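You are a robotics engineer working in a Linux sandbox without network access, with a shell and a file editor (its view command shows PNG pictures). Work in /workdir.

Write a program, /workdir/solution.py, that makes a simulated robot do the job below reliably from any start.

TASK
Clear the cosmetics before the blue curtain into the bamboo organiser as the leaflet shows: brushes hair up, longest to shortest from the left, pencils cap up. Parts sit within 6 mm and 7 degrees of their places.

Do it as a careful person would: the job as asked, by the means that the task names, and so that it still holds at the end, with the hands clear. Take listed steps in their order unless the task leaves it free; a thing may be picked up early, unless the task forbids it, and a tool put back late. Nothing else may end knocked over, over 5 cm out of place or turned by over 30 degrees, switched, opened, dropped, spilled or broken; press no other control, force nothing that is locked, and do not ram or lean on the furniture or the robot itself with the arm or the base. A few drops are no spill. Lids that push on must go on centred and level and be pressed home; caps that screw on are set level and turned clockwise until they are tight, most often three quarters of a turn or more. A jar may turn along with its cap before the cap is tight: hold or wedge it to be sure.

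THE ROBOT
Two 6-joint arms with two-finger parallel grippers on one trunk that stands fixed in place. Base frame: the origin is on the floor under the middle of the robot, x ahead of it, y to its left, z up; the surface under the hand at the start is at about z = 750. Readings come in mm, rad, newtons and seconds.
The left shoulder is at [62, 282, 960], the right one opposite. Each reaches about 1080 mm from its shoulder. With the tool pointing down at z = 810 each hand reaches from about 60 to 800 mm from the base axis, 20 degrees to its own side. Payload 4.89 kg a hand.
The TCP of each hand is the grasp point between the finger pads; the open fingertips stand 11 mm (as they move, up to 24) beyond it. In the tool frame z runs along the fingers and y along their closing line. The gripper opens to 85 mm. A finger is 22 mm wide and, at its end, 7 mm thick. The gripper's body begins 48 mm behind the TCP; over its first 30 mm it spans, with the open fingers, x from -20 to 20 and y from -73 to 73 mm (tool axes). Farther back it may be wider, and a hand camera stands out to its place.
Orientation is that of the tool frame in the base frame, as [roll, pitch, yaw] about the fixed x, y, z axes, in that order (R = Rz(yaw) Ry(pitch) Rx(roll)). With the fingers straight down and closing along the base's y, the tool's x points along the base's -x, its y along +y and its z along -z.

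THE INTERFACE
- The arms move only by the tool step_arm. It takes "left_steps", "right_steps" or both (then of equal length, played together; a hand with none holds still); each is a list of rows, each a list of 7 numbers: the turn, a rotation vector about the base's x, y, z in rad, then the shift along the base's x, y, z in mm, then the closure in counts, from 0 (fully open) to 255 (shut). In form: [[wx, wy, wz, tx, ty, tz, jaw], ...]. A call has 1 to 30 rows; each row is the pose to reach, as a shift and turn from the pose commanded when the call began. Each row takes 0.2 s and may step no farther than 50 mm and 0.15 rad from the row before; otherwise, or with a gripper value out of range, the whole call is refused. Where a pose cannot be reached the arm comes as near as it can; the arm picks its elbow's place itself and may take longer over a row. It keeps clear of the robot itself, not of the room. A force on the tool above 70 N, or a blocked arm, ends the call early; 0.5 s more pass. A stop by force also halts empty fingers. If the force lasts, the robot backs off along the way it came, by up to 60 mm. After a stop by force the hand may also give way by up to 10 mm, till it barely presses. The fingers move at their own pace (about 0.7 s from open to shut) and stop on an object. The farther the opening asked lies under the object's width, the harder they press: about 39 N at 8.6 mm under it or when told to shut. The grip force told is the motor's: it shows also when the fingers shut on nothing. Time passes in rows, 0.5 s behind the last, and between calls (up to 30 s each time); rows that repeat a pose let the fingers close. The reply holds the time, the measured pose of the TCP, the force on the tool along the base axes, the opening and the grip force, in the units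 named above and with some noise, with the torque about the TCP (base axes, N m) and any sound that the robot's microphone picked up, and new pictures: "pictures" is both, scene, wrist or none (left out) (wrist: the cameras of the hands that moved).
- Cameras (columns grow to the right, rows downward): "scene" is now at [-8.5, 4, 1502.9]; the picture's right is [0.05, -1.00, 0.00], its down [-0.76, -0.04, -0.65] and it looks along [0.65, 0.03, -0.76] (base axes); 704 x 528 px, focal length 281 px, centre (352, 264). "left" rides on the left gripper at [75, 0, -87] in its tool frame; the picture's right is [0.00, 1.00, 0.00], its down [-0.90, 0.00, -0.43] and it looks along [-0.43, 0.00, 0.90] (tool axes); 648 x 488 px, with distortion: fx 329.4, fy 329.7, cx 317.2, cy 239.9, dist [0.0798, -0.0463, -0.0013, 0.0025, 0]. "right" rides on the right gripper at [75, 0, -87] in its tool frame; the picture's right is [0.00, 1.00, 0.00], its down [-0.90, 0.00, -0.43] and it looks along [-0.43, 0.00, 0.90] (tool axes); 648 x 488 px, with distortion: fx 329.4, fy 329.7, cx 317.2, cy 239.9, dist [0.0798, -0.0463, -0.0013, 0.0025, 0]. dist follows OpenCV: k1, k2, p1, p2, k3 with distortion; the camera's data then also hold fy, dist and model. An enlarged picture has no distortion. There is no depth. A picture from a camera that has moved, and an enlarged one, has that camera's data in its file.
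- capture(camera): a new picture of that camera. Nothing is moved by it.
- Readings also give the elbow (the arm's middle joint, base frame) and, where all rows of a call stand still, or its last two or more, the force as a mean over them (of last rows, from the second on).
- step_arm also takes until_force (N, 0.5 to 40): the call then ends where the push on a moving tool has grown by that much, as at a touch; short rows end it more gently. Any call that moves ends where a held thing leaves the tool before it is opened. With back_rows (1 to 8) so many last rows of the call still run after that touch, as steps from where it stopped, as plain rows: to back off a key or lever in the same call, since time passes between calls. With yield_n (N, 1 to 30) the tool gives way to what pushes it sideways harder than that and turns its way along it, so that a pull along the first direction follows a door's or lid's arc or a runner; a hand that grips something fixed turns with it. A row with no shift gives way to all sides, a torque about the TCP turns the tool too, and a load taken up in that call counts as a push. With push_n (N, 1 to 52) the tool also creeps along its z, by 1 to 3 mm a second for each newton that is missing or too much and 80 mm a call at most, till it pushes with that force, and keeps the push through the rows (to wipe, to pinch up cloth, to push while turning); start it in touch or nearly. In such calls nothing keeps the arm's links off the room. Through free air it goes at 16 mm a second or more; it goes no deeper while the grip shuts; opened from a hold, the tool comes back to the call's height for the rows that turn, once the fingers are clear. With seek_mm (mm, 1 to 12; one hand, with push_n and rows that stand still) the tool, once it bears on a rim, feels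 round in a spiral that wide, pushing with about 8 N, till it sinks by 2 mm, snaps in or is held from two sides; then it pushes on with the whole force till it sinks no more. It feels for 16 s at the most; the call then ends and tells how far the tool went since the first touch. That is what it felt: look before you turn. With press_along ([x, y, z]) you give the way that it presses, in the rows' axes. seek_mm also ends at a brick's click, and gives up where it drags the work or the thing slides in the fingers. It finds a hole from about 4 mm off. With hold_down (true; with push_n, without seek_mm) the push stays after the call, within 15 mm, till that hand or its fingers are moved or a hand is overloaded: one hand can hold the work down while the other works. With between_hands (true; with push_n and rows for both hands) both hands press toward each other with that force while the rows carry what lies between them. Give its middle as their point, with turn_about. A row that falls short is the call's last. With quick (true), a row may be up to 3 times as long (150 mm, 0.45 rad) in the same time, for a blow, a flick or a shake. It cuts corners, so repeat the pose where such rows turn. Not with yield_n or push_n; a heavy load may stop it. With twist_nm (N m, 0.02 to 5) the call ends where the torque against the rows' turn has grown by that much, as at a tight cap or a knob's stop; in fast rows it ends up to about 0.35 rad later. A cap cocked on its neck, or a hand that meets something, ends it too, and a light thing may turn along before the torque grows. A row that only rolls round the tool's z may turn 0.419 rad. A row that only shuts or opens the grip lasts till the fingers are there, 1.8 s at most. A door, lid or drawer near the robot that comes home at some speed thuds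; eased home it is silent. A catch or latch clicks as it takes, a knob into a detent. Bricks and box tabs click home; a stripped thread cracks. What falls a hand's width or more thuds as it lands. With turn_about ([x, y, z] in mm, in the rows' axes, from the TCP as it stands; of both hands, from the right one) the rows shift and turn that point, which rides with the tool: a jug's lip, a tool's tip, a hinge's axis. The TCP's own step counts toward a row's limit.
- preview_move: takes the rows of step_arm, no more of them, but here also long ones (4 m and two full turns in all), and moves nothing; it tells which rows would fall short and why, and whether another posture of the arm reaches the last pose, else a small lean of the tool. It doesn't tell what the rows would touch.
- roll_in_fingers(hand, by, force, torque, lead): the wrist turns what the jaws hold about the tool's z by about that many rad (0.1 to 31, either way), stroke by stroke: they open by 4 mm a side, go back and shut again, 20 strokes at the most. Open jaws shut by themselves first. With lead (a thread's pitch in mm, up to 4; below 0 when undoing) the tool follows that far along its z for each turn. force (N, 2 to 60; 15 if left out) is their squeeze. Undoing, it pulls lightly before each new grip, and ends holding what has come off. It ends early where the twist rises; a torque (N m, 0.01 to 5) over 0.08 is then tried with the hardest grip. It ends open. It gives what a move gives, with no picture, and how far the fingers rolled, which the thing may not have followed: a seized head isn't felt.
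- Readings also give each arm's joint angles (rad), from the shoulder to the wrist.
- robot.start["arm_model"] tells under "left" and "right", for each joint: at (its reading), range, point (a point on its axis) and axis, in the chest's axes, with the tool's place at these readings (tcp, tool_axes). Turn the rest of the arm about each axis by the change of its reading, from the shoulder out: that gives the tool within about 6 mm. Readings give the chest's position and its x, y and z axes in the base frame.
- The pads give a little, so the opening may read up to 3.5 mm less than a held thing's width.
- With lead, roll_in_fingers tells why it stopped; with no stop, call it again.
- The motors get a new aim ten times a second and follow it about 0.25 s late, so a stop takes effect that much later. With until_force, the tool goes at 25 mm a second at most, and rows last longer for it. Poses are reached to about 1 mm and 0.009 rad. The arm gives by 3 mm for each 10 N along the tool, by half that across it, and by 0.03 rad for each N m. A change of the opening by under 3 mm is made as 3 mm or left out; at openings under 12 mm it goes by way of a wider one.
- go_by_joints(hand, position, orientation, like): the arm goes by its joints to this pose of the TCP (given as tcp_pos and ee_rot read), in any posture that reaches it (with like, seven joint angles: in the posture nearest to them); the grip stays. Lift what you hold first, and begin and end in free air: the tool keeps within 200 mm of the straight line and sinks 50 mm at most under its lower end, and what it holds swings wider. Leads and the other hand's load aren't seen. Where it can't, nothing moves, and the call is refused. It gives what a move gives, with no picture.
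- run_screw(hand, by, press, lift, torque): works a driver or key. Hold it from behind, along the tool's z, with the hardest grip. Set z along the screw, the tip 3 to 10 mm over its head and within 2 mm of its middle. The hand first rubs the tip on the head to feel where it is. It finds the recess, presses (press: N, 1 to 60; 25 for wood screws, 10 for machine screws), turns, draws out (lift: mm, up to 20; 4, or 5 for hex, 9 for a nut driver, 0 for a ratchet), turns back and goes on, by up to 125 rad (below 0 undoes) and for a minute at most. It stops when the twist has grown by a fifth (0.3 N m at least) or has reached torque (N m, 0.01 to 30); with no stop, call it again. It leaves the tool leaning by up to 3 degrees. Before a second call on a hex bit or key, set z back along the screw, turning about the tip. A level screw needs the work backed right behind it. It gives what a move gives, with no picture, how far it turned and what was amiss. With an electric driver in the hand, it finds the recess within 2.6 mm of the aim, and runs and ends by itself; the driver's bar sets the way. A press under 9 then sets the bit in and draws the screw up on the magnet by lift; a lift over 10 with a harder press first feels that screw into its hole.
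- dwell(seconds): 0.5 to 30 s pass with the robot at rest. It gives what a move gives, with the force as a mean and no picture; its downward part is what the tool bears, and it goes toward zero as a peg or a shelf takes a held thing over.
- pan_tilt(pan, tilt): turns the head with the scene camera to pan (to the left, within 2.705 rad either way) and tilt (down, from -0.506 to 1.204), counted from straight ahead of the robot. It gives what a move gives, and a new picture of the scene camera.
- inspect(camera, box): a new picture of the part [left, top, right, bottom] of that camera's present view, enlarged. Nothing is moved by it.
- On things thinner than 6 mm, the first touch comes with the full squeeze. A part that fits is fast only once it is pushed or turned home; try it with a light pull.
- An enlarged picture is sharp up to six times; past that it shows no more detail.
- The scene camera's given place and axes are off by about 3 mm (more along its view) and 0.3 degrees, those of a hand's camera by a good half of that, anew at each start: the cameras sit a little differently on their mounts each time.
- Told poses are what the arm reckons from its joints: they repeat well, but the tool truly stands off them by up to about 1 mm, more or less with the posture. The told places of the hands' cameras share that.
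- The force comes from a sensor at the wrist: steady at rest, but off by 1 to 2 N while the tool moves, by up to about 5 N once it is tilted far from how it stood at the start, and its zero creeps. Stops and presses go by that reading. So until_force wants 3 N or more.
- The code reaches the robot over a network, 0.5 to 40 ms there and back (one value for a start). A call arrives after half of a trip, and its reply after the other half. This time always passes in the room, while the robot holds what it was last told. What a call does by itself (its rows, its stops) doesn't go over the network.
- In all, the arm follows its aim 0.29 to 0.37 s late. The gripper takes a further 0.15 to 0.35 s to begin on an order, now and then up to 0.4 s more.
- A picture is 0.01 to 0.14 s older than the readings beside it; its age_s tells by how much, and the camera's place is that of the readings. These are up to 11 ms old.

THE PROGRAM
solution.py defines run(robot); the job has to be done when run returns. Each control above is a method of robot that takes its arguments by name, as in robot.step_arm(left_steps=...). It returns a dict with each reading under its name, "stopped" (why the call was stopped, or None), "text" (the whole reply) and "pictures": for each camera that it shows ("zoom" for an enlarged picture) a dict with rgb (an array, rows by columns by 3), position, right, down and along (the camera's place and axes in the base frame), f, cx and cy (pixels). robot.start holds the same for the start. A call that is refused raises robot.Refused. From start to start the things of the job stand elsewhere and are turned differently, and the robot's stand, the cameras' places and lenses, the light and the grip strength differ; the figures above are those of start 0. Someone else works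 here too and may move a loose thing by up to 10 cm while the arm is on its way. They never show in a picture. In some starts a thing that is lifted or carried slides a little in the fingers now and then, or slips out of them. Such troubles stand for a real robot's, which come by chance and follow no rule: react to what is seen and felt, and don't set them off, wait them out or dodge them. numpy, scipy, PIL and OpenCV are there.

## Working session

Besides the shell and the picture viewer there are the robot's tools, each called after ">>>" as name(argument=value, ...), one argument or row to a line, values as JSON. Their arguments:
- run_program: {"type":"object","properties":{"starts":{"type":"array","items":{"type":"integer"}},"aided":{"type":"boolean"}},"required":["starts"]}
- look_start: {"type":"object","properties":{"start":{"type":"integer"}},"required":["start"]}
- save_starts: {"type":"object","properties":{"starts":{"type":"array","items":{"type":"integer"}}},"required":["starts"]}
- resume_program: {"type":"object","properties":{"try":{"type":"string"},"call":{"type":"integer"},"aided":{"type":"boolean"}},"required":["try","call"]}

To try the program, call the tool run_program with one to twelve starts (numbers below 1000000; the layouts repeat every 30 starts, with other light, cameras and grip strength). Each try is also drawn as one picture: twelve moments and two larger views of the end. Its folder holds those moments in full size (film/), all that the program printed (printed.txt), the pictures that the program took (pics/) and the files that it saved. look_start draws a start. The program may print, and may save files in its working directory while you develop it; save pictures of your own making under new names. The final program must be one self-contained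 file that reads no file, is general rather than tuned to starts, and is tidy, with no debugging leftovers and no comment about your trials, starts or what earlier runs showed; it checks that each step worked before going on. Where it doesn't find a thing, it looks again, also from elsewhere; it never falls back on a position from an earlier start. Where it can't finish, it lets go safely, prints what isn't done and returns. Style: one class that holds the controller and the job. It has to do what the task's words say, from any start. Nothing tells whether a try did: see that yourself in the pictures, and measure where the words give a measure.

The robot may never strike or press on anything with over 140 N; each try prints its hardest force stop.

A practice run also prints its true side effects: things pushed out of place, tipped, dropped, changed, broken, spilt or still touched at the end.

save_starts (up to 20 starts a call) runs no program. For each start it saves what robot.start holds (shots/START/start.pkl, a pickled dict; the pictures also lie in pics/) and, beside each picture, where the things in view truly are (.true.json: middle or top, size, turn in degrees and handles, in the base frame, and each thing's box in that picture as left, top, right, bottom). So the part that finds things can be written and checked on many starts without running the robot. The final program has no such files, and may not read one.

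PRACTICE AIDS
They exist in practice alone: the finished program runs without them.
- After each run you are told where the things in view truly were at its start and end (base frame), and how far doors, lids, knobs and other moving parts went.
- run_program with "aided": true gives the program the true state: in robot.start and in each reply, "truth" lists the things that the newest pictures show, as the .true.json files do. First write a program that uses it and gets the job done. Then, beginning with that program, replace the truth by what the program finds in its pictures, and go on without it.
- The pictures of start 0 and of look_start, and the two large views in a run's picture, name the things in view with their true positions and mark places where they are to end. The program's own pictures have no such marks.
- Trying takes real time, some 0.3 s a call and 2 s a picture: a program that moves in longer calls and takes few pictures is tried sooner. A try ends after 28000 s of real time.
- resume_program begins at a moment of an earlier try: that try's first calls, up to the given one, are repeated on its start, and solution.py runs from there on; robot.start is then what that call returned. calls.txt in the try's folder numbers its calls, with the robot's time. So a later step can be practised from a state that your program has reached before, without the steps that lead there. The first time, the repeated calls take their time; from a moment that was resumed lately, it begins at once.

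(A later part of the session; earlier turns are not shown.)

```bash
cd /workdir && cat src/d_body.py src/e_plan.py src/g_class.py
```

```text
# ---------------------------------------------------------------- the robot's body and the room

def fingertip(gap):
    """How far the fingertips stand beyond the TCP."""
    return np.interp(gap, (20, 35, 50, 70, 85), (24.2, 23.3, 21.0, 16.3, 10.8))


def fill(low, high, radius):
    """Balls (x, y, z, radius) that stand in for a box."""
    rows = []
    for a, b in zip(low, high):
        inset = min(0.85 * radius, (b - a) / 2)
        rows.append(np.linspace(a + inset, b - inset, int((b - a - 2 * inset) / radius / 1.5 + 1.9)))
    return np.array([(*centre, radius) for centre in itertools.product(*rows)])


def hand_balls(gap):
    """The gripper at this opening, in the tool frame."""
    g, tip = gap / 2, fingertip(gap)
    finger = np.concatenate([
        fill((-11, g, tip - 6), (11, g + 7, tip), 2.6),
        fill((-11, g, tip - 37), (11, g + 13, tip - 5), 5),
        fill((-14, g, tip - 58), (14, g + 30, tip - 37), 9),
        fill((-20, 8, -85), (20, g / 3 + 45, tip - 54), 12),
        fill((-14, 35, -100), (14, g / 8 + 66, -50), 13)])
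    return np.concatenate([
        finger, finger * (1, -1, 1, 1), fill((-20, -20, -85), (20, 20, -48), 13),
        [(0, 0, z, 39) for z in (-112, -135, -160)], fill((62, -18, -114), (99, 18, -80), 10),
        fill((35, -15, -140), (80, 15, -105), 14), fill((-55, -18, -118), (-34, 18, -81), 10)])


def shoulder(side):
    return np.array([60.0, 420.0 if side == 'left' else -420.0, 960.0])


def arm_balls(side, tools):
    """The wrist and forearm for each tool pose, and whether the arm reaches it with ease."""
    sign, root = 1 if side == 'left' else -1, shoulder(side)
    x, z = tools[:, :3, 0], tools[:, :3, 2]
    wrist = tools[:, :3, 3] - 242 * z
    flat = wrist[:, :2] - root[:2]
    far = np.maximum(np.linalg.norm(flat, axis=1), 128)
    azimuth = np.arctan2(flat[:, 1], flat[:, 0]) + sign * np.arcsin(127 / far)
    out = np.column_stack([np.cos(azimuth), np.sin(azimuth), 0 * azimuth])
    across = np.cross(UP, out)
    link = unit(np.cross(z, across))
    knee = wrist - 100 * link
    ahead, high = ((knee - root) * out).sum(1), knee[:, 2] - root[2]
    span = np.hypot(ahead, high)
    bend = np.arccos(np.clip((span ** 2 + 425 ** 2 - 392 ** 2) / (850 * span), -1, 1))
    lift = (np.arctan2(high, ahead) + bend)[:, None]
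    elbow = root + 425 * (np.cos(lift) * out + np.sin(lift) * UP)
    fore = root + ahead[:, None] * out + high[:, None] * UP
    swing = sign * (z * across).sum(1)
    easy = ((ahead > 195) & (span < 805) & (sign * azimuth > -1.08) & (swing > -0.93) & (swing < 0.8)
            & ((x * link).sum(1) < np.cos(0.3)))
    centres = [wrist + 60 * z, wrist + 25 * z, wrist - 18 * z, wrist - 50 * link, knee - 18 * link,
               knee + 60 * sign * across, fore + 18 * sign * across]
    centres += [fore + share * (elbow - fore) for share in np.arange(0.12, 1, 0.12)]
    centres = np.stack(centres, 1)
    return np.dstack([centres, np.full(centres.shape[:2], 48.0)]), easy


def thing_balls(thing):
    """A thing's shape in its own frame."""
    balls, low = [], 0.0
    for part in thing.parts:
        high, radius = part[0], max(part[1:3])
        size = min(radius, 9.0, (high - low) / 2)
        ring = section(thing, radius)[::4 if radius > 15 else 6] / radius if radius > size else np.zeros((1, 2))
        for s in np.linspace(low + size, high - size, int((high - low) / size / 1.5) + 1):
            here = max(radius_at(thing, s), 1.0)
            balls += [(*(point * (here - min(size, here))), s, min(size, here)) for point in ring]
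        low = high
    if thing.nozzle:
        balls += [(x, 0, thing.nozzle[1], 5) for x in np.arange(thing.nozzle[0] - 3, 10, -7)]
    return np.array(balls)


def solid(at, low, high, corner=0.0, margin=0.0):
    """A box in a frame, its upright edges rounded, that is to be kept clear by a margin."""
    half = np.subtract(high, low) / 2
    centre = at @ pose(np.add(high, low) / 2)
    return SimpleNamespace(centre=centre[:3, 3], axes=centre[:3, :3], half=half, corner=corner,
                           margin=margin, reach=np.abs(centre[:3, :3]) @ half + margin)


def thing_solids(thing, at, margin=1.0):
    solids, low = [], 0.0
    for part in thing.parts:
        high, r_low, r_high = part[:3]
        cuts = np.linspace(0, 1, 2 + (int(abs(r_high - r_low) / 1.3) if thing.lies else 0))
        for a, b in zip(cuts, cuts[1:]):
            r = max(r_low + (r_high - r_low) * a, r_low + (r_high - r_low) * b)
            corner = 2.5 if thing.square and r_low == thing.parts[0][1] else r
            solids.append(solid(at, (-r, -r, low + (high - low) * a), (r, r, low + (high - low) * b),
                                corner, margin))
        low = high
    if thing.nozzle:
        reach, high = thing.nozzle
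        solids.append(solid(at, (0, -4, high - 7), (reach, 4, high + 5), 0, margin))
    return solids


def organiser_solids(at):
    return [solid(at, (*low, TABLE), (*high, top), 0, 1.5) for low, high, top in TIERS]


def room_solids(at):
    """Table, curtains, shelf and the leaflet's stand, around where the organiser was found."""
    easel = at @ pose((-62, 0, TABLE), (0, 0.523, 0))
    return [solid(at, (-400, -1200, 500), (600, 800, TABLE)),
            solid(at, (215, -1200, 500), (600, 800, 2000)),
            solid(at, (197, -305, 500), (600, -235, 2000)),
            solid(at, (107, -100, 500), (283, 76, 2000), 88),
            solid(at, (140, 40, 500), (600, 800, 2000), 0, 4),
            solid(at, (105, -1200, 500), (600, -858, 2000), 0, 4),
            solid(easel, (0, 180, -50), (200, 600, 305), 0, 4)]


def slack(balls, solids, enough=20.0):
    """For each set of balls, its least distance from the solids beyond their margins."""
    flat = balls.reshape(-1, 4)
    least = np.full(len(flat), enough)
    low = (flat[:, :3] - flat[:, 3:]).T.copy() - enough
    high = (flat[:, :3] + flat[:, 3:]).T.copy() + enough
    box_low, box_high = low.min(1), high.max(1)
    for s in solids:
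        s_low, s_high = s.centre - s.reach, s.centre + s.reach
        if (s_high < box_low).any() or (s_low > box_high).any():
            continue
        near = np.flatnonzero((low[2] < s_high[2]) & (high[0] > s_low[0]) & (low[0] < s_high[0])
                              & (high[1] > s_low[1]) & (low[1] < s_high[1]))
        local = np.abs((flat[near, :3] - s.centre) @ s.axes) - s.half
        plan = local[:, :2] + s.corner
        side = np.hypot(*np.maximum(plan, 0).T) + np.minimum(plan.max(1), 0) - s.corner
        distance = (np.hypot(np.maximum(side, 0), np.maximum(local[:, 2], 0))
                    + np.minimum(np.maximum(side, local[:, 2]), 0))
        least[near] = np.minimum(least[near], distance - flat[near, 3] - s.margin)
    return least.reshape(balls.shape[:2]).min(1)


def placed_balls(poses, balls):
    centres = carry(poses, balls[:, :3])
    return np.dstack([centres, np.broadcast_to(balls[:, 3], centres.shape[:2])])


def clearance(side, tools, gap, solids, load=None, lifts=(0,), enough=20.0):
    """The slack of hand, load and arm at each tool pose and these heights above it."""
    tools = np.reshape(tools, (-1, 4, 4))
    poses = np.concatenate([shifted(tools, lift * UP) for lift in lifts])
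    arm, easy = arm_balls(side, poses)
    easy = easy.reshape(len(lifts), -1).all(0)
    result = np.full(len(tools), -99.0)
    if easy.any():
        keep = np.tile(easy, len(lifts))
        hand = hand_balls(gap) if load is None else np.concatenate([hand_balls(gap), load])
        balls = np.concatenate([placed_balls(poses[keep], hand), arm[keep]], 1)
        result[easy] = slack(balls, solids, enough).reshape(len(lifts), -1).min(0)
    return result


def to_state(tool):
    """A tool pose as x, y, z, yaw, tilt and roll; near the tool's usual poses these are smooth."""
    angles = Rotation.from_matrix(tool[:3, :3] * (-1, 1, -1)).as_euler('ZYX')
    return np.r_[tool[:3, 3], angles * (1, -1, 1)]


def to_tools(states):
    tools = np.tile(np.eye(4), (len(states), 1, 1))
    tools[:, :3, :3] = Rotation.from_euler('ZYX', states[:, 3:] * (1, -1, 1)).as_matrix() * (-1, 1, -1)
    tools[:, :3, 3] = states[:, :3]
    return tools


def overhead(side, state, height):
    """A state at another height, drawn in toward the shoulder as far as the arm needs."""
    states = np.tile(state, (8, 1))
    states[:, :2] += 20 * np.arange(8)[:, None] * unit(shoulder(side)[:2] - state[:2])
    states[:, 2] = height
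    return states[arm_balls(side, to_tools(states))[1].argmax()]


def trace(states, step, turn):
    """Tool poses along a chain of states, no farther apart than step and turn."""
    legs = []
    for a, b in zip(states, states[1:]):
        count = max(np.linalg.norm(b[:3] - a[:3]) / step, np.linalg.norm(b[3:] - a[3:]) / turn)
        legs.append(np.linspace(a, b, int(np.ceil(count - 1e-6)) + 1)[1:])
    return to_tools(np.concatenate(legs + [np.array(states[-1:])] * (not sum(map(len, legs)))))


# ---------------------------------------------------------------- grips

def girth(thing):
    """The width between the pads where the thing is held."""
    return 2 * max(max(part[1:3]) for part in thing.parts[:-1 if 'brush' in thing.name else None])


def opening(thing, tight=False):
    spare = (6.5 if tight else 10.0) if girth(thing) < 20 else (9.0 if tight else 14.0)
    return float(np.clip(girth(thing) + spare, 13.0, 85.0))


def look_height(thing):
    """How far above its grip the hand stands for the last look at a thing."""
    return 100 if thing.length > 100 and not thing.lies else 70


def grip_options(thing, at, to_stand):
    """Tool poses that hold a resting thing, and a cost for each.

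    A lying thing that is to be stood up is taken with the fingers slanting toward its foot, so
    that they still slant downward once it is upright.
    """
    tools, costs = [], []
    low, high = thing.grip
    if thing.lies:
        way = np.arctan2(at[1, 2], at[0, 2])
        if to_stand:
            best = low + 4
            choices = itertools.product(np.arange(low, high + 1, 4), [way], (-0.5, -0.36, -0.66))
        else:
            best = 0.54 * thing.length
            span = (12, thing.length - 9) if thing.seam else (0.26 * thing.length, high + 6)
            choices = itertools.product(np.arange(*span, 6),
                                        (way, way + np.pi), (0, -0.3, 0.3))
        for s, yaw, tilt in choices:
            point = carry(at, (0, 0, s))
            depth = min(16, (point[2] - TABLE - 0.7 - 11 * abs(np.sin(tilt))) / np.cos(tilt))
            tools.append(tool_pose(point, yaw, tilt) @ pose((0, 0, depth - fingertip(girth(thing)))))
            costs.append(0.06 * abs(s - best) + 5 * abs(tilt + 0.5 * to_stand))
    else:
        tall = thing.length > 100
        way = np.arctan2(at[1, 0], at[0, 0]) if thing.square else 0.0
        yaws = way + np.arange(0, 2 * np.pi, np.pi / (2 if thing.square else 18))
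        tilts = (1.05, 1.25) if tall else (0, 0.25, 0.5, 0.75, -0.25, 0.95, -0.5)
        for s, yaw, tilt in itertools.product((low, high), yaws, tilts):
            tools.append(tool_pose(carry(at, (0, 0, s)), yaw, tilt) @ pose((0, 0, -6 * tall)))
            costs.append(0.05 * (s - low) + 3 * abs(tilt - tilts[0]) + 0.6 * abs(wrap(yaw)))
    return np.array(tools), np.array(costs)


# ---------------------------------------------------------------- the job

class Tidier:
    """Holds the controller, what is known of the table, and the steps of the job."""

    def __init__(self, robot):
        self.robot = robot
        self.readings = dict(robot.start)
        self.things = [Thing(name) for name in THINGS]
        self.gap = {'left': 85.0, 'right': 85.0}
        self.mount = {'left': np.zeros(6), 'right': np.zeros(6), 'scene': np.zeros(6)}
        self.home = None  # where the organiser was first found; the room is laid out from it
        self.site = None  # where the organiser is now
        self.head = None  # the head camera's whole view
        self.balked = []  # hands and grips that turned out to be out of reach
        self.doubtful = True  # whether something has left the place where it was known

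    def loose(self):
        return [thing for thing in self.things if thing.pose is not None and not thing.stowed]

    def missing(self):
        return [thing for thing in self.things if thing.pose is None and thing.held is None]

    def lose(self, thing):
        thing.pose, thing.held, thing.stowed, thing.measured = None, None, False, False
        self.doubtful = True
```

```bash
cd /workdir && cat src/h_planner.py src/i_move.py
```

```text
    # ------------------------------------------------------------ planning

    def obstacles(self, *but):
        if self.home is None:
            return []
        solids = room_solids(self.home) + organiser_solids(self.site)
        for thing in self.things:
            if thing.pose is not None and thing not in but:
                solids += thing_solids(thing, thing.pose, 2.0 if thing.stowed else 1.0)
        return solids

    def seat(self, thing):
        """The thing's pose in its hole."""
        return self.site @ pose((*thing.hole[:2], FLOOR))

    def grips(self, side, thing, at, to_stand, solids):
        """The grips that this hand can reach freely, best first."""
        tools, costs = grip_options(thing, at, to_stand)
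        for _, balked in filter(lambda entry: entry[0] == side, self.balked):
            costs[near(tools, balked, 30, 0.35)] = np.inf
        own = [] if thing.lies else thing_solids(thing, at, -1.0)
        found = []
        for tight in (False, True):
            gap = opening(thing, tight)
            room = clearance(side, tools, gap, solids[1:], lifts=(0, 9, 25, 50, look_height(thing)), enough=8.0)
            room[clearance(side, tools, gap, solids[:1] + own, lifts=(1, 25, 50, 75), enough=1.0) < 0] = -99
            found += [SimpleNamespace(side=side, to_stand=to_stand, index=k, tool=tools[k], gap=gap,
                                      room=room[k], merit=min(room[k], 6) - costs[k] - 2.5 * tight)
                      for k in np.flatnonzero((room >= 0) & np.isfinite(costs))]
            if found and max(grip.room for grip in found) > 3:
                break
        return sorted(found, key=lambda grip: -grip.merit)

    def seating(self, thing, held, solids):
        """The best tool pose that has the held thing in its hole, and the slack there."""
        count = thing.turns or 36
        tools = np.array([self.seat(thing) @ spin(2 * np.pi * k / count) @ np.linalg.inv(held)
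                          for k in range(count)])
        room = clearance('left', tools, opening(thing, True), solids,
                         lifts=(0, thing.depth / 2, thing.depth + 12), enough=8.0)
        yaws = np.arctan2(-tools[:, 0, 1], tools[:, 1, 1])
        best = np.argmax(np.minimum(room, 6) - 1.5 * np.abs(yaws) - 50 * (room < 0))
        return tools[best], room[best]

    def plan_stow(self, thing, at, solids):
        """The left hand's best grip that takes a thing resting at a pose straight to its hole."""
        best = None
        for grip in self.grips('left', thing, at, True, solids):
            if best and grip.merit <= best.merit:
                break
            room = self.seating(thing, np.linalg.inv(grip.tool) @ at, solids)[1]
            grip.merit += 0.7 * (min(room, 5) - 5)
            grip.room = min(grip.room, room)
            if room >= 0 and (not best or grip.merit > best.merit):
                best = grip
        return best

    def free_spots(self, thing, solids):
        """Poses on the clear front of the table where a thing can be left, best first."""
        yaws = np.arange(0, 2 * np.pi, np.pi / 6)
        grid = np.array(list(itertools.product(range(-90, 91, 20), range(-620, -219, 25), yaws)))
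        places = carry(self.home, grid * (1, 1, 0))
        turned = {yaw: resting_pose(thing, 0, 0, yaw) for yaw in yaws}
        spots = np.array([shifted(turned[yaw], place) for place, yaw in zip(places, grid[:, 2])])
        balls = placed_balls(spots, thing_balls(thing)[::1 if thing.lies else 3])
        edge = (balls[..., 0] - balls[..., 3]).min(1) - carry(self.home, (-128, 0, 0))[0]
        room = np.minimum(slack(balls, solids[1:], 35.0), edge - 8)
        costs = np.hypot(grid[:, 0] + 20, grid[:, 1] + 330) / 8 - room
        return [spots[k] for k in np.argsort(costs, kind='stable') if room[k] > 8]

    def filled(self, thing):
        """The things that will stand in the organiser by the time it is this thing's turn."""
        return [solid for other in self.things[:self.things.index(thing)] if not other.stowed
                for solid in thing_solids(other, self.seat(other), 2.0)]

    def plan_ferry(self, thing, solids):
        """A grip, for either hand, and a spot from where the left hand can stow the thing."""
        grips = [grip for side in SIDES for grip in self.grips(side, thing, thing.pose, False, solids)]
        grips.sort(key=lambda grip: -grip.merit - 2.0 * (grip.side == 'left'))
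        spots = self.free_spots(thing, solids) if grips else []
        later, onward, best = solids + self.filled(thing), {}, None
        for grip in grips[:40] if spots else []:
            grip.puts = np.array(spots) @ np.linalg.inv(thing.pose) @ grip.tool
            for k in self.open_spots(grip, solids):
                key = np.round(spots[k] if thing.lies or thing.turns else spots[k][:, 3], 2).tobytes()
                if key not in onward and len(onward) < 150:
                    onward[key] = self.plan_stow(thing, spots[k], later)
                then = onward.get(key)
                if then and (not best or then.merit + grip.merit > best[0]):
                    best = then.merit + grip.merit, grip, spots[k]
                if then and then.merit > GOOD_GRIP:
                    return best[1:]
        return best and best[1:]

    @staticmethod
    def open_spots(grip, solids):
        """Yields the indices of the spots where this grip can let go."""
        for first in range(0, len(grip.puts), 100):
            room = clearance(grip.side, grip.puts[first:first + 100], grip.gap, solids[1:],
                             lifts=(0, 25, 60), enough=8.0)
            yield from first + np.flatnonzero(room > 5)

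    def within_reach(self, thing, solids):
        return any(grip.room >= 2 for side in SIDES
                   for grip in self.grips(side, thing, thing.pose, False, solids))

    def plan_clearing(self, thing):
        """The next move that gets a thing to a free spot: it, or first what is in its way."""
        ferry = self.plan_ferry(thing, self.obstacles(thing))
        if ferry and ferry[0].room >= 2:
            return thing, *ferry
        loose = [other for other in self.loose() if other is not thing]
        loose.sort(key=lambda other: slack(placed_balls(thing.pose[None], thing_balls(thing)),
                                           thing_solids(other, other.pose), 150.0)[0])
        asides = {}
        for group in (group for count in range(1, 5) for group in itertools.combinations(loose[:5], count)):
            for other in group if self.within_reach(thing, self.obstacles(thing, *group)) else ():
                if other not in asides:
                    asides[other] = self.plan_ferry(other, self.obstacles(other))
                if asides[other] and asides[other][0].room >= 2:
                    return other, *asides[other]
        return ferry and (thing, *ferry)

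    def next_move(self, thing):
        """What to lift next so that this thing gets stowed: (thing, grip, spot or None)."""
        direct = self.plan_stow(thing, thing.pose, self.obstacles(thing))
        if not direct or direct.room < 2:
            move = self.plan_clearing(thing)
            if not direct or (move and move[1].room > direct.room):
                return move
        fixed = self.obstacles(*self.loose())
        for other in self.loose():  # none may be shut in once this thing stands in its hole
            if (other is not thing and np.linalg.norm(middle(other) - self.seat(thing)[:3, 3]) < 250
                    and not self.within_reach(other, fixed + thing_solids(thing, self.seat(thing), 2.0))):
                move = self.plan_clearing(other)
                if move:
                    return move
        return thing, direct, None

    def route(self, side, start, goal, solids, load=None):
        """A clear chain of states from start to goal: up, across and down. Loads travel low."""
        gap, best = self.readings[side + '_grip_width'], (0.0, None)
        a, b = to_state(start), to_state(goal)
        for state in a, b:
            outward = np.arctan2(*(state[:2] - shoulder(side)[:2])[::-1])
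            state[3] = outward + wrap(state[3] - outward)
        level, spare = (CRUISE, 0) if load is None else (a[2] + 20, 15)

        def room(states, step=15):
            return clearance(side, trace(states, step, 0.07), gap, solids, load, enough=12.0).min()

        for rise in (0, 25, 55, 90, 140, 200) + (-40, -80) * (load is None):
            overs = [overhead(side, end, max(end[2] + spare, level + rise)) for end in (a, b)]
            if any(room([end, over], 10) < min(room([end]), 2) - 3 for end, over in zip((a, b), overs)):
                continue
            for back, share in itertools.product((0, 70, 150), (0.5, 0, 1)):
                via = np.r_[np.mean(overs, 0)[:3] - (back, 0, 0), a[3:] + share * (b[3:] - a[3:])]
                chain = [a, overs[0], via, overs[1], b]
                best = max(best, (room(chain[1:4]), chain), key=lambda option: option[0])
                if best[0] >= 10:
                    return chain
        return best[1]

    # ------------------------------------------------------------ moving

    def tool(self, side):
        """The measured pose of a hand."""
        matrix = pose(self.readings[side + '_tcp_pos'])
        matrix[:3, :3] = Rotation.from_euler('xyz', self.readings[side + '_ee_rot']).as_matrix()
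        return matrix

    def play(self, side, tools, gaps=None, **options):
        """Sends the hand through these poses. Returns whether nothing stopped it."""
        gaps = np.broadcast_to(self.gap[side] if gaps is None else gaps, len(tools))
        counts = np.interp(gaps, (0, 5.5, 12, 18.8, 34.8, 52, 68.8, 85),
                           (255, 238, 220, 199, 150, 100, 50, 0))
        for first in range(0, len(tools), 23):  # so few rows turn by less than half a turn
            now, part = self.tool(side), slice(first, first + 23)
            if not near(now, tools[first], 49, 0.148):
                return False
            turns = Rotation.from_matrix(tools[part, :3, :3] @ now[:3, :3].T).as_rotvec()
            rows = np.column_stack([turns, tools[part, :3, 3] - now[:3, 3], counts[part]])
            self.readings.update(self.robot.step_arm(**{side + '_steps': rows.tolist()}, **options))
            self.gap[side] = float(gaps[part][-1])
            if self.readings['stopped']:
                return False
        return True

    def glide(self, side, *goals, step=40.0, gap=None, **options):
        """Moves straight through nearby poses. Returns whether the last one was reached."""
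        states = [to_state(self.tool(side))]
        for goal in goals:
            states.append(to_state(goal))
            states[-1][3] = states[-2][3] + wrap(states[-1][3] - states[-2][3])
        return self.play(side, trace(states, step, 0.12), gap, **options) and self.is_at(side, goals[-1])

    def is_at(self, side, goal):
        return near(self.tool(side), goal, 5, 0.05)

    def set_gap(self, side, gap):
        self.play(side, self.tool(side)[None], gap)

    def feel_down(self, side, goal, step, force=3.0):
        """Creeps toward a pose. Returns whether something was touched on the way."""
        return not self.glide(side, goal, step=step, until_force=force)

    def fly(self, side, goal, load=None, gap=None):
        """Goes to a pose by a clear route, with a thing in the hand or without."""
        balls = load and placed_balls(load.held[None], thing_balls(load))[0]
        chain = self.route(side, self.tool(side), goal, self.obstacles(load), balls)
        if chain is None:
            return False
        pace = (42, 0.125) if load is None else (30, 0.11)
        tools, last = trace(chain[:4], *pace), np.concatenate([trace(chain[3:], 30, 0.12), [goal]])
        gaps = [self.gap[side]] * len(tools) + [self.gap[side] if gap is None else gap] * len(last)
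        return self.play(side, np.concatenate([tools, last]), gaps) and self.is_at(side, goal)

    def park(self, *sides):
        """Takes hands out of the head camera's view and the other arm's way."""
        goals = {side: tool_pose(PARKED[side], 0) for side in sides}
        return all([self.is_at(side, goal) or self.fly(side, goal) for side, goal in goals.items()])

    def travel(self, side, goal, load=None, gap=None):
        """Goes to a pose once the other hand is out of the way."""
        return self.park(OTHER[side]) and self.fly(side, goal, load, gap)
```

```bash
cd /workdir && cat src/j_look.py src/k_handle.py
```

```text
    # ------------------------------------------------------------ looking

    def view(self, camera):
        """What a camera sees now."""
        picture = self.robot.capture(camera=camera)['pictures'][camera]
        return self.prepared(camera, picture)

    def prepared(self, camera, picture):
        view = remounted(make_view(picture), self.mount[camera])
        if camera in SIDES:
            hide_hand(view, self.tool(camera), self.readings[camera + '_grip_width'])
        return view

    def zoom(self, camera, view, points, most=4.0):
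        """The part of a camera's present view that shows these points, enlarged."""
        pixels, size = project(view, points), np.array(view.free.shape[::-1])
        low, high = np.clip([pixels.min(0), pixels.max(0)], 0, size)
        half = size / 2 * np.clip(1.05 * np.max((high - low) / size), 1 / most, 0.98)
        centre = np.clip((low + high) / 2, half, size - half)
        box = [int(edge) for edge in (*(centre - half), *(centre + half))]
        return self.prepared(camera, self.robot.inspect(camera=camera, box=box)['pictures']['zoom'])

    def head_mosaic(self, points):
        """The head's view of these points, put together from enlarged tiles of equal exposure."""
        whole = self.robot.capture(camera='scene')['pictures']['scene']['rgb']
        pixels, size, tile = project(self.head, points), np.array(whole.shape[1::-1]), (128, 96)
        low, high = np.clip([pixels.min(0), pixels.max(0)], 0, size)
        counts = np.ceil((high - low) / tile - 0.1).astype(int).clip(1)
        first = np.clip((low + high - counts * tile) / 2, 0, size - counts * tile).astype(int)
        pictures = []
        for j, i in np.ndindex(*counts[::-1]):
            left, top = (first + np.multiply(tile, (i, j))).tolist()
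            box = [left, top, left + tile[0], top + tile[1]]
            picture = self.robot.inspect(camera='scene', box=box)['pictures']['zoom']
            gain = whole[top:box[3], left:box[2]].mean((0, 1)) / picture['rgb'].mean((0, 1))
            pictures.append({**picture, 'rgb': picture['rgb'] * gain})
        rows = np.reshape([one['rgb'] for one in pictures], (*counts[::-1], *whole.shape))
        return self.prepared('scene', {**pictures[0], 'rgb': np.vstack([np.hstack(row) for row in rows])})

    def masked(self, view, subject=None):
        """A copy of a view in which what may hide the subject is marked."""
        view = SimpleNamespace(**vars(view) | dict(free=view.free.copy()))
        farthest = np.inf
        if subject and subject.stowed:
            farthest = np.linalg.norm((subject.pose[:3, 3] - view.eye)[:2])
        else:
            hide_organiser(view, self.site)
        for thing in self.things:
            if (thing.pose is not None and thing is not subject
                    and np.linalg.norm((thing.pose[:3, 3] - view.eye)[:2]) < farthest):
                hide_thing(view, thing, thing.pose)
        return view

    def find_organiser(self):
        """Finds the organiser with the head camera, turning the head if need be."""
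        for pan, tilt in (0.0, 0.8), (0.4, 0.8), (0.0, 0.6), (-0.4, 0.8):
            self.head = self.prepared('scene', self.robot.pan_tilt(pan=pan, tilt=tilt)['pictures']['scene'])
            site = find_bamboo(self.head)
            if site is not None:
                close = self.zoom('scene', self.head, organiser_corners(site), 6.0)
                self.site = fit_organiser([close], site, (9, 9, 0, 0.04), 0, (12, 8, 6, 4, 3, 2))[0]
                return True
        return False

    def calibrate(self, side, stands, site_spread):
        """Looks at the organiser from several stands and fits it and the hand camera's mount."""
        views = []
        for place, yaw, tilt in stands:
            if self.travel(side, tool_pose(carry(self.site, place), yaw, tilt)):
                views.append(self.zoom(side, self.view(side), organiser_corners(self.site)))
        if len(views) < 2:
            return False
        reaches = (10, 7, 5, 4, 3, 2, 1.5) if max(site_spread) > 1 else (5, 4, 3, 2, 1.5)
        site, mount, support = fit_organiser(views, self.site, site_spread, 1.7, reaches)
        if support < 0.4:
            return False
        self.site, self.mount[side] = site, self.mount[side] + mount
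        return True

    def measure_organiser(self):
        """Measures the organiser, and by it how the three cameras sit on their mounts."""
        for _ in range(3):
            self.park('right', 'left')
            if not self.find_organiser():
                return False
            if self.home is None:
                self.home = pose(self.site[:3, 3] * (1, 1, 0))
            if self.calibrate('left', LEFT_STANDS, (5, 5, 0.4, 0.03)):
                break
        else:
            return False
        if np.linalg.norm(self.site[:2, 3] - self.home[:2, 3]) < 18:
            self.home = pose(self.site[:3, 3] * (1, 1, 0))
        self.park('left')
        close = self.zoom('scene', self.head, organiser_corners(self.site), 6.0)
        self.mount['scene'] += fit_organiser([close], self.site, (0,) * 4, 3.0, (12, 8, 6, 4, 3, 2))[1]
        self.calibrate('right', RIGHT_STANDS, (0.3, 0.3, 0.3, 0.001))
        return True

    def table_grid(self):
        """Points 2 mm apart on the table before the curtain."""
        x, y = np.meshgrid(np.arange(-128, 212, 2), np.arange(-850, -168, 2), indexing='ij')
        return np.dstack([x, y, 0 * x + TABLE]) + self.home[:3, 3]

    def search(self, *views):
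        """Looks in these views for the things whose places are not known."""
        grid = self.table_grid()
        for names in SEARCH_ORDER:
            group = [thing for thing in self.missing() if thing.name in names]
            for thing, at, _ in identify(map(self.masked, views), group, grid) if group else ():
                thing.pose = at

    def drop_absent(self, view, things):
        """Gives up the places of things that a view should show and does not."""
        for thing in things:
            at, score, share = fit_resting(self.masked(view, thing), thing, thing.pose, 3, False)
            if share > 0.6 and score < PRESENT:
                self.lose(thing)

    def look_down(self, point, attempt=0):
        """Takes a hand to where its camera looks down on a point. Returns which hand, or None."""
        solids, stands = self.obstacles(), []
        for side, short in itertools.product(SIDES, (15, 60, 105)):
            way = unit((point - shoulder(side)) * (1, 1, 0))
            stand = tool_pose(point * (1, 1, 0) - short * way + CRUISE * UP, np.arctan2(way[1], way[0]) / 2)
            if clearance(side, stand, 85, solids)[0] > 10:
                stands.append((side, stand))
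        for side, stand in stands[attempt % max(len(stands), 1):]:
            if self.travel(side, stand, gap=85):
                return side
        return None

    def measure(self, side, view, thing):
        """Measures a resting thing that a hand's camera shows. Returns whether that worked."""
        open_view, at = self.masked(view, thing), thing.pose
        for _ in range(4):
            start, (at, score, share) = at, fit_resting(open_view, thing, at, 8, not thing.measured)
            if np.linalg.norm(middle(thing, at) - middle(thing, start)) < 7:
                break
        if share < 0.35:
            return False
        if score < PRESENT:
            thing.decoys += [] if thing.measured else [middle(thing)]
            self.lose(thing)
            return False
        close = self.masked(self.zoom(side, view, surroundings(thing, at)), thing)
        at, score, _ = max((fit_resting(close, thing, at, span, False) for span in (1.5, 7)),
                           key=lambda fit: fit[1])
        if score < PRESENT + 0.05:
            return False
        if not thing.measured or np.linalg.norm(middle(thing, at) - middle(thing)) > 8:
            thing.pose, at = at, turned_right(close, thing, at)
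        thing.measured = at is not None
        if thing.measured:
            thing.pose = at
        return thing.measured

    def examine(self, thing):
        """Measures a thing from above, and with it those close by that are not measured yet."""
        for attempt in range(4):
            if thing.measured or thing.pose is None:
                return
            centre = middle(thing)
            side = self.look_down(centre, 2 * attempt + attempt // 2)
            if side:
                view = self.view(side)
                for other in [thing] + [other for other in self.loose() if other is not thing]:
                    if not other.measured and np.linalg.norm((middle(other) - centre)[:2]) < 115:
                        self.measure(side, view, other)

    def examine_all(self):
        for thing in sorted(self.loose(), key=lambda thing: -middle(thing)[1]):
            self.examine(thing)

    def survey(self):
        """Checks the whole table with the head camera; the hands look for what that misses."""
        self.park('right', 'left')
        view = self.head_mosaic(carry(self.home, TABLE_SPAN))
        self.drop_absent(view, self.loose())
        self.search(view)
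        self.examine_all()
        if self.missing():
            sides = (self.look_down(carry(self.home, station)) for station in STATIONS)
            self.search(*[self.view(side) for side in sides if side])
            self.examine_all()
        self.doubtful = False

    # ------------------------------------------------------------ handling

    def holds(self, side, thing):
        return 0.5 * girth(thing) < self.readings[side + '_grip_width'] < girth(thing) + 3

    def height_over(self, side, tool):
        return self.tool(side)[2, 3] - tool[2, 3]

    def rise(self, side, height):
        return self.glide(side, shifted(self.tool(side), height * UP), step=25)

    def aim(self, thing, grip):
        """Takes a last look from above the grip. Returns the tool pose to grip at, or None."""
        side = grip.side
        above = shifted(grip.tool, look_height(thing) * UP)
        wide = 85 if clearance(side, above, 85, self.obstacles())[0] > 3 else grip.gap
        if not self.travel(side, above, gap=wide):
            self.balked.append((side, grip.tool))
            return None
        if abs(self.readings[side + '_grip_width'] - wide) > 4:
            self.set_gap(side, wide)
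        view = self.view(side)
        if not self.measure(side, view, thing):
            thing.measured = False
            return None
        self.drop_absent(view, [other for other in self.loose() if other is not thing
                                and np.linalg.norm(middle(other) - grip.tool[:3, 3]) < 170])
        tool = grip_options(thing, thing.pose, grip.to_stand)[0][grip.index]
        room = clearance(side, tool, grip.gap, self.obstacles(thing)[1:], lifts=(0, 25, 60))[0]
        return tool if near(tool, grip.tool, 10, 0.17) and room > -0.5 and not self.doubtful else None

    def grasp(self, thing, grip):
        """Takes a thing into the hand. Returns whether it is held."""
        side, tool = grip.side, self.aim(thing, grip)
        if tool is None:
            return False
        height = self.height_over(side, tool)
        self.glide(side, shifted(tool, height * UP), gap=grip.gap)
        self.set_gap(side, grip.gap)
        free = not self.feel_down(side, shifted(tool, 3 * thing.lies * UP), 4.5, 4.0)
        if free and thing.lies:  # the fingertips find the table and stay just off it
            self.feel_down(side, shifted(tool, -4 * UP), 0.8)
            free = self.height_over(side, tool) < 1.5
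            self.rise(side, 0.8)
        if free:
            self.set_gap(side, 0)
            if self.holds(side, thing):
                thing.held, thing.pose, thing.stowed = np.linalg.inv(tool) @ thing.pose, None, False
                return True
            self.set_gap(side, grip.gap)
        self.rise(side, height)
        thing.measured, self.doubtful = False, True
        return False

    def let_go(self, side, thing, gap):
        """Opens the fingers on a thing that rests, and notes where it was left."""
        thing.pose, thing.held = self.tool(side) @ thing.held, None
        self.set_gap(side, gap)

    def lay_down(self, thing, grip, spot):
        """Sets the held thing down at a free spot."""
        side, tool = grip.side, spot @ np.linalg.inv(thing.held)
        for _ in range(2):
            if self.travel(side, shifted(tool, 20 * UP), thing) or not self.holds(side, thing):
                break
        if not self.holds(side, thing):
            return self.lose(thing)
        there = np.linalg.norm((self.tool(side) - tool)[:2, 3]) < 5
        foot = shifted(self.tool(side), -self.height_over(side, tool) * UP)
        if not self.feel_down(side, shifted(foot, 4 * UP), 3.0, 4.0):
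            self.feel_down(side, shifted(foot, -5 * UP), 0.8)
        self.rise(side, 0.6)
        there = there and abs(self.height_over(side, tool)) < 3
        self.let_go(side, thing, grip.gap)
        self.rise(side, 60)
        thing.pose = spot
        if not there:
            self.lose(thing)

    def look_at_hole(self, thing):
        """Measures the organiser and the held thing anew. Returns whether both were seen."""
        view, tool = self.view('left'), self.tool('left')
        at, score, _ = fit_held(view, thing, tool)
        if score < PRESENT:
            return False
        thing.held = np.linalg.inv(tool) @ at
        hide_thing(view, thing, at)
        for other in self.things:
            if other.pose is not None:
                hide_thing(view, other, other.pose)
        site, _, support = fit_organiser([view], self.site, (1, 1, 0.5, 0.004), 0, (3, 2, 1.5))
        if support > 0.4:
            self.site = site
        return True

    def insert(self, thing):
        """Lowers the held thing into its hole and lets go. Returns whether it got there."""
        tool = self.seating(thing, thing.held, self.obstacles(thing))[0]
        turn = np.linalg.inv(self.seat(thing)) @ tool @ thing.held
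        if not self.travel('left', shifted(tool, (thing.depth + 14) * UP), thing):
            return False
        for offset in (0, 2.5, -2.5, 5, -5):
            if not (self.holds('left', thing) and self.look_at_hole(thing)):
                return False
            tool = self.seat(thing) @ turn @ np.linalg.inv(thing.held)
            tool = shifted(tool, offset * np.cross(tool[:3, 1], UP))
            hover = shifted(tool, (thing.depth + 4) * UP)
            self.glide('left', shifted(hover, 6 * UP), hover, hover, step=6)
            for height, step, force in (thing.depth - 4, 1.0, 4.0), (3, 4.0, 7.0), (-5, 0.8, 3.0):
                if self.feel_down('left', shifted(tool, height * UP), step, force):
                    break
            if self.height_over('left', tool) < 3 and self.holds('left', thing):
                self.let_go('left', thing, opening(thing, True))
                return True
            self.glide('left', shifted(hover, 10 * UP), step=15)
        return False

    def withdraw(self, thing):
        """Draws the open hand back from a thing in its hole, and checks that it stands there."""
        back = self.tool('left') @ pose((0, 0, -35 - (girth(thing) / 2 if thing.length > 70 else 15)))
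        self.glide('left', back, back, step=12)
        at = shifted(thing.pose, self.seat(thing)[:3, 3] - thing.pose[:3, 3])
        thing.pose, thing.stowed = at, True
        at, score, _ = fit_leaning(self.masked(self.view('left'), thing), thing, at)
        if score < PRESENT:
            return self.lose(thing)
        thing.pose = at
        if thing.nozzle:
            thing.measured = False
            self.examine(thing)
            thing.stowed = thing.stowed and thing.pose[:3, 0] @ self.site[:3, 0] > np.cos(0.07)

    def stow(self, thing):
        """Gets one thing into its hole, clearing the way to it if need be."""
        for _ in range(12):
            if self.doubtful or thing.pose is None:
                self.survey()
            self.examine(thing)
            if thing.pose is None:
                continue
            move = self.next_move(thing)
            if not move:
                return
            load, grip, spot = move
            origin = load.pose
            if not self.grasp(load, grip):
                continue
            if spot is None and self.insert(load):
                self.withdraw(load)
            else:
                self.lay_down(load, grip, origin if spot is None else spot)
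            if thing.stowed:
                return

    def work(self):
        if not self.measure_organiser():
            print('Not done: the organiser was not found.')
            return
        for thing in self.things:
            self.stow(thing)
        self.park('right', 'left')
        left = [thing.name for thing in self.things if not thing.stowed]
        print('Not done: ' + ', '.join(left) if left else 'All is in the organiser.')


def run(robot):
    Tidier(robot).work()
```

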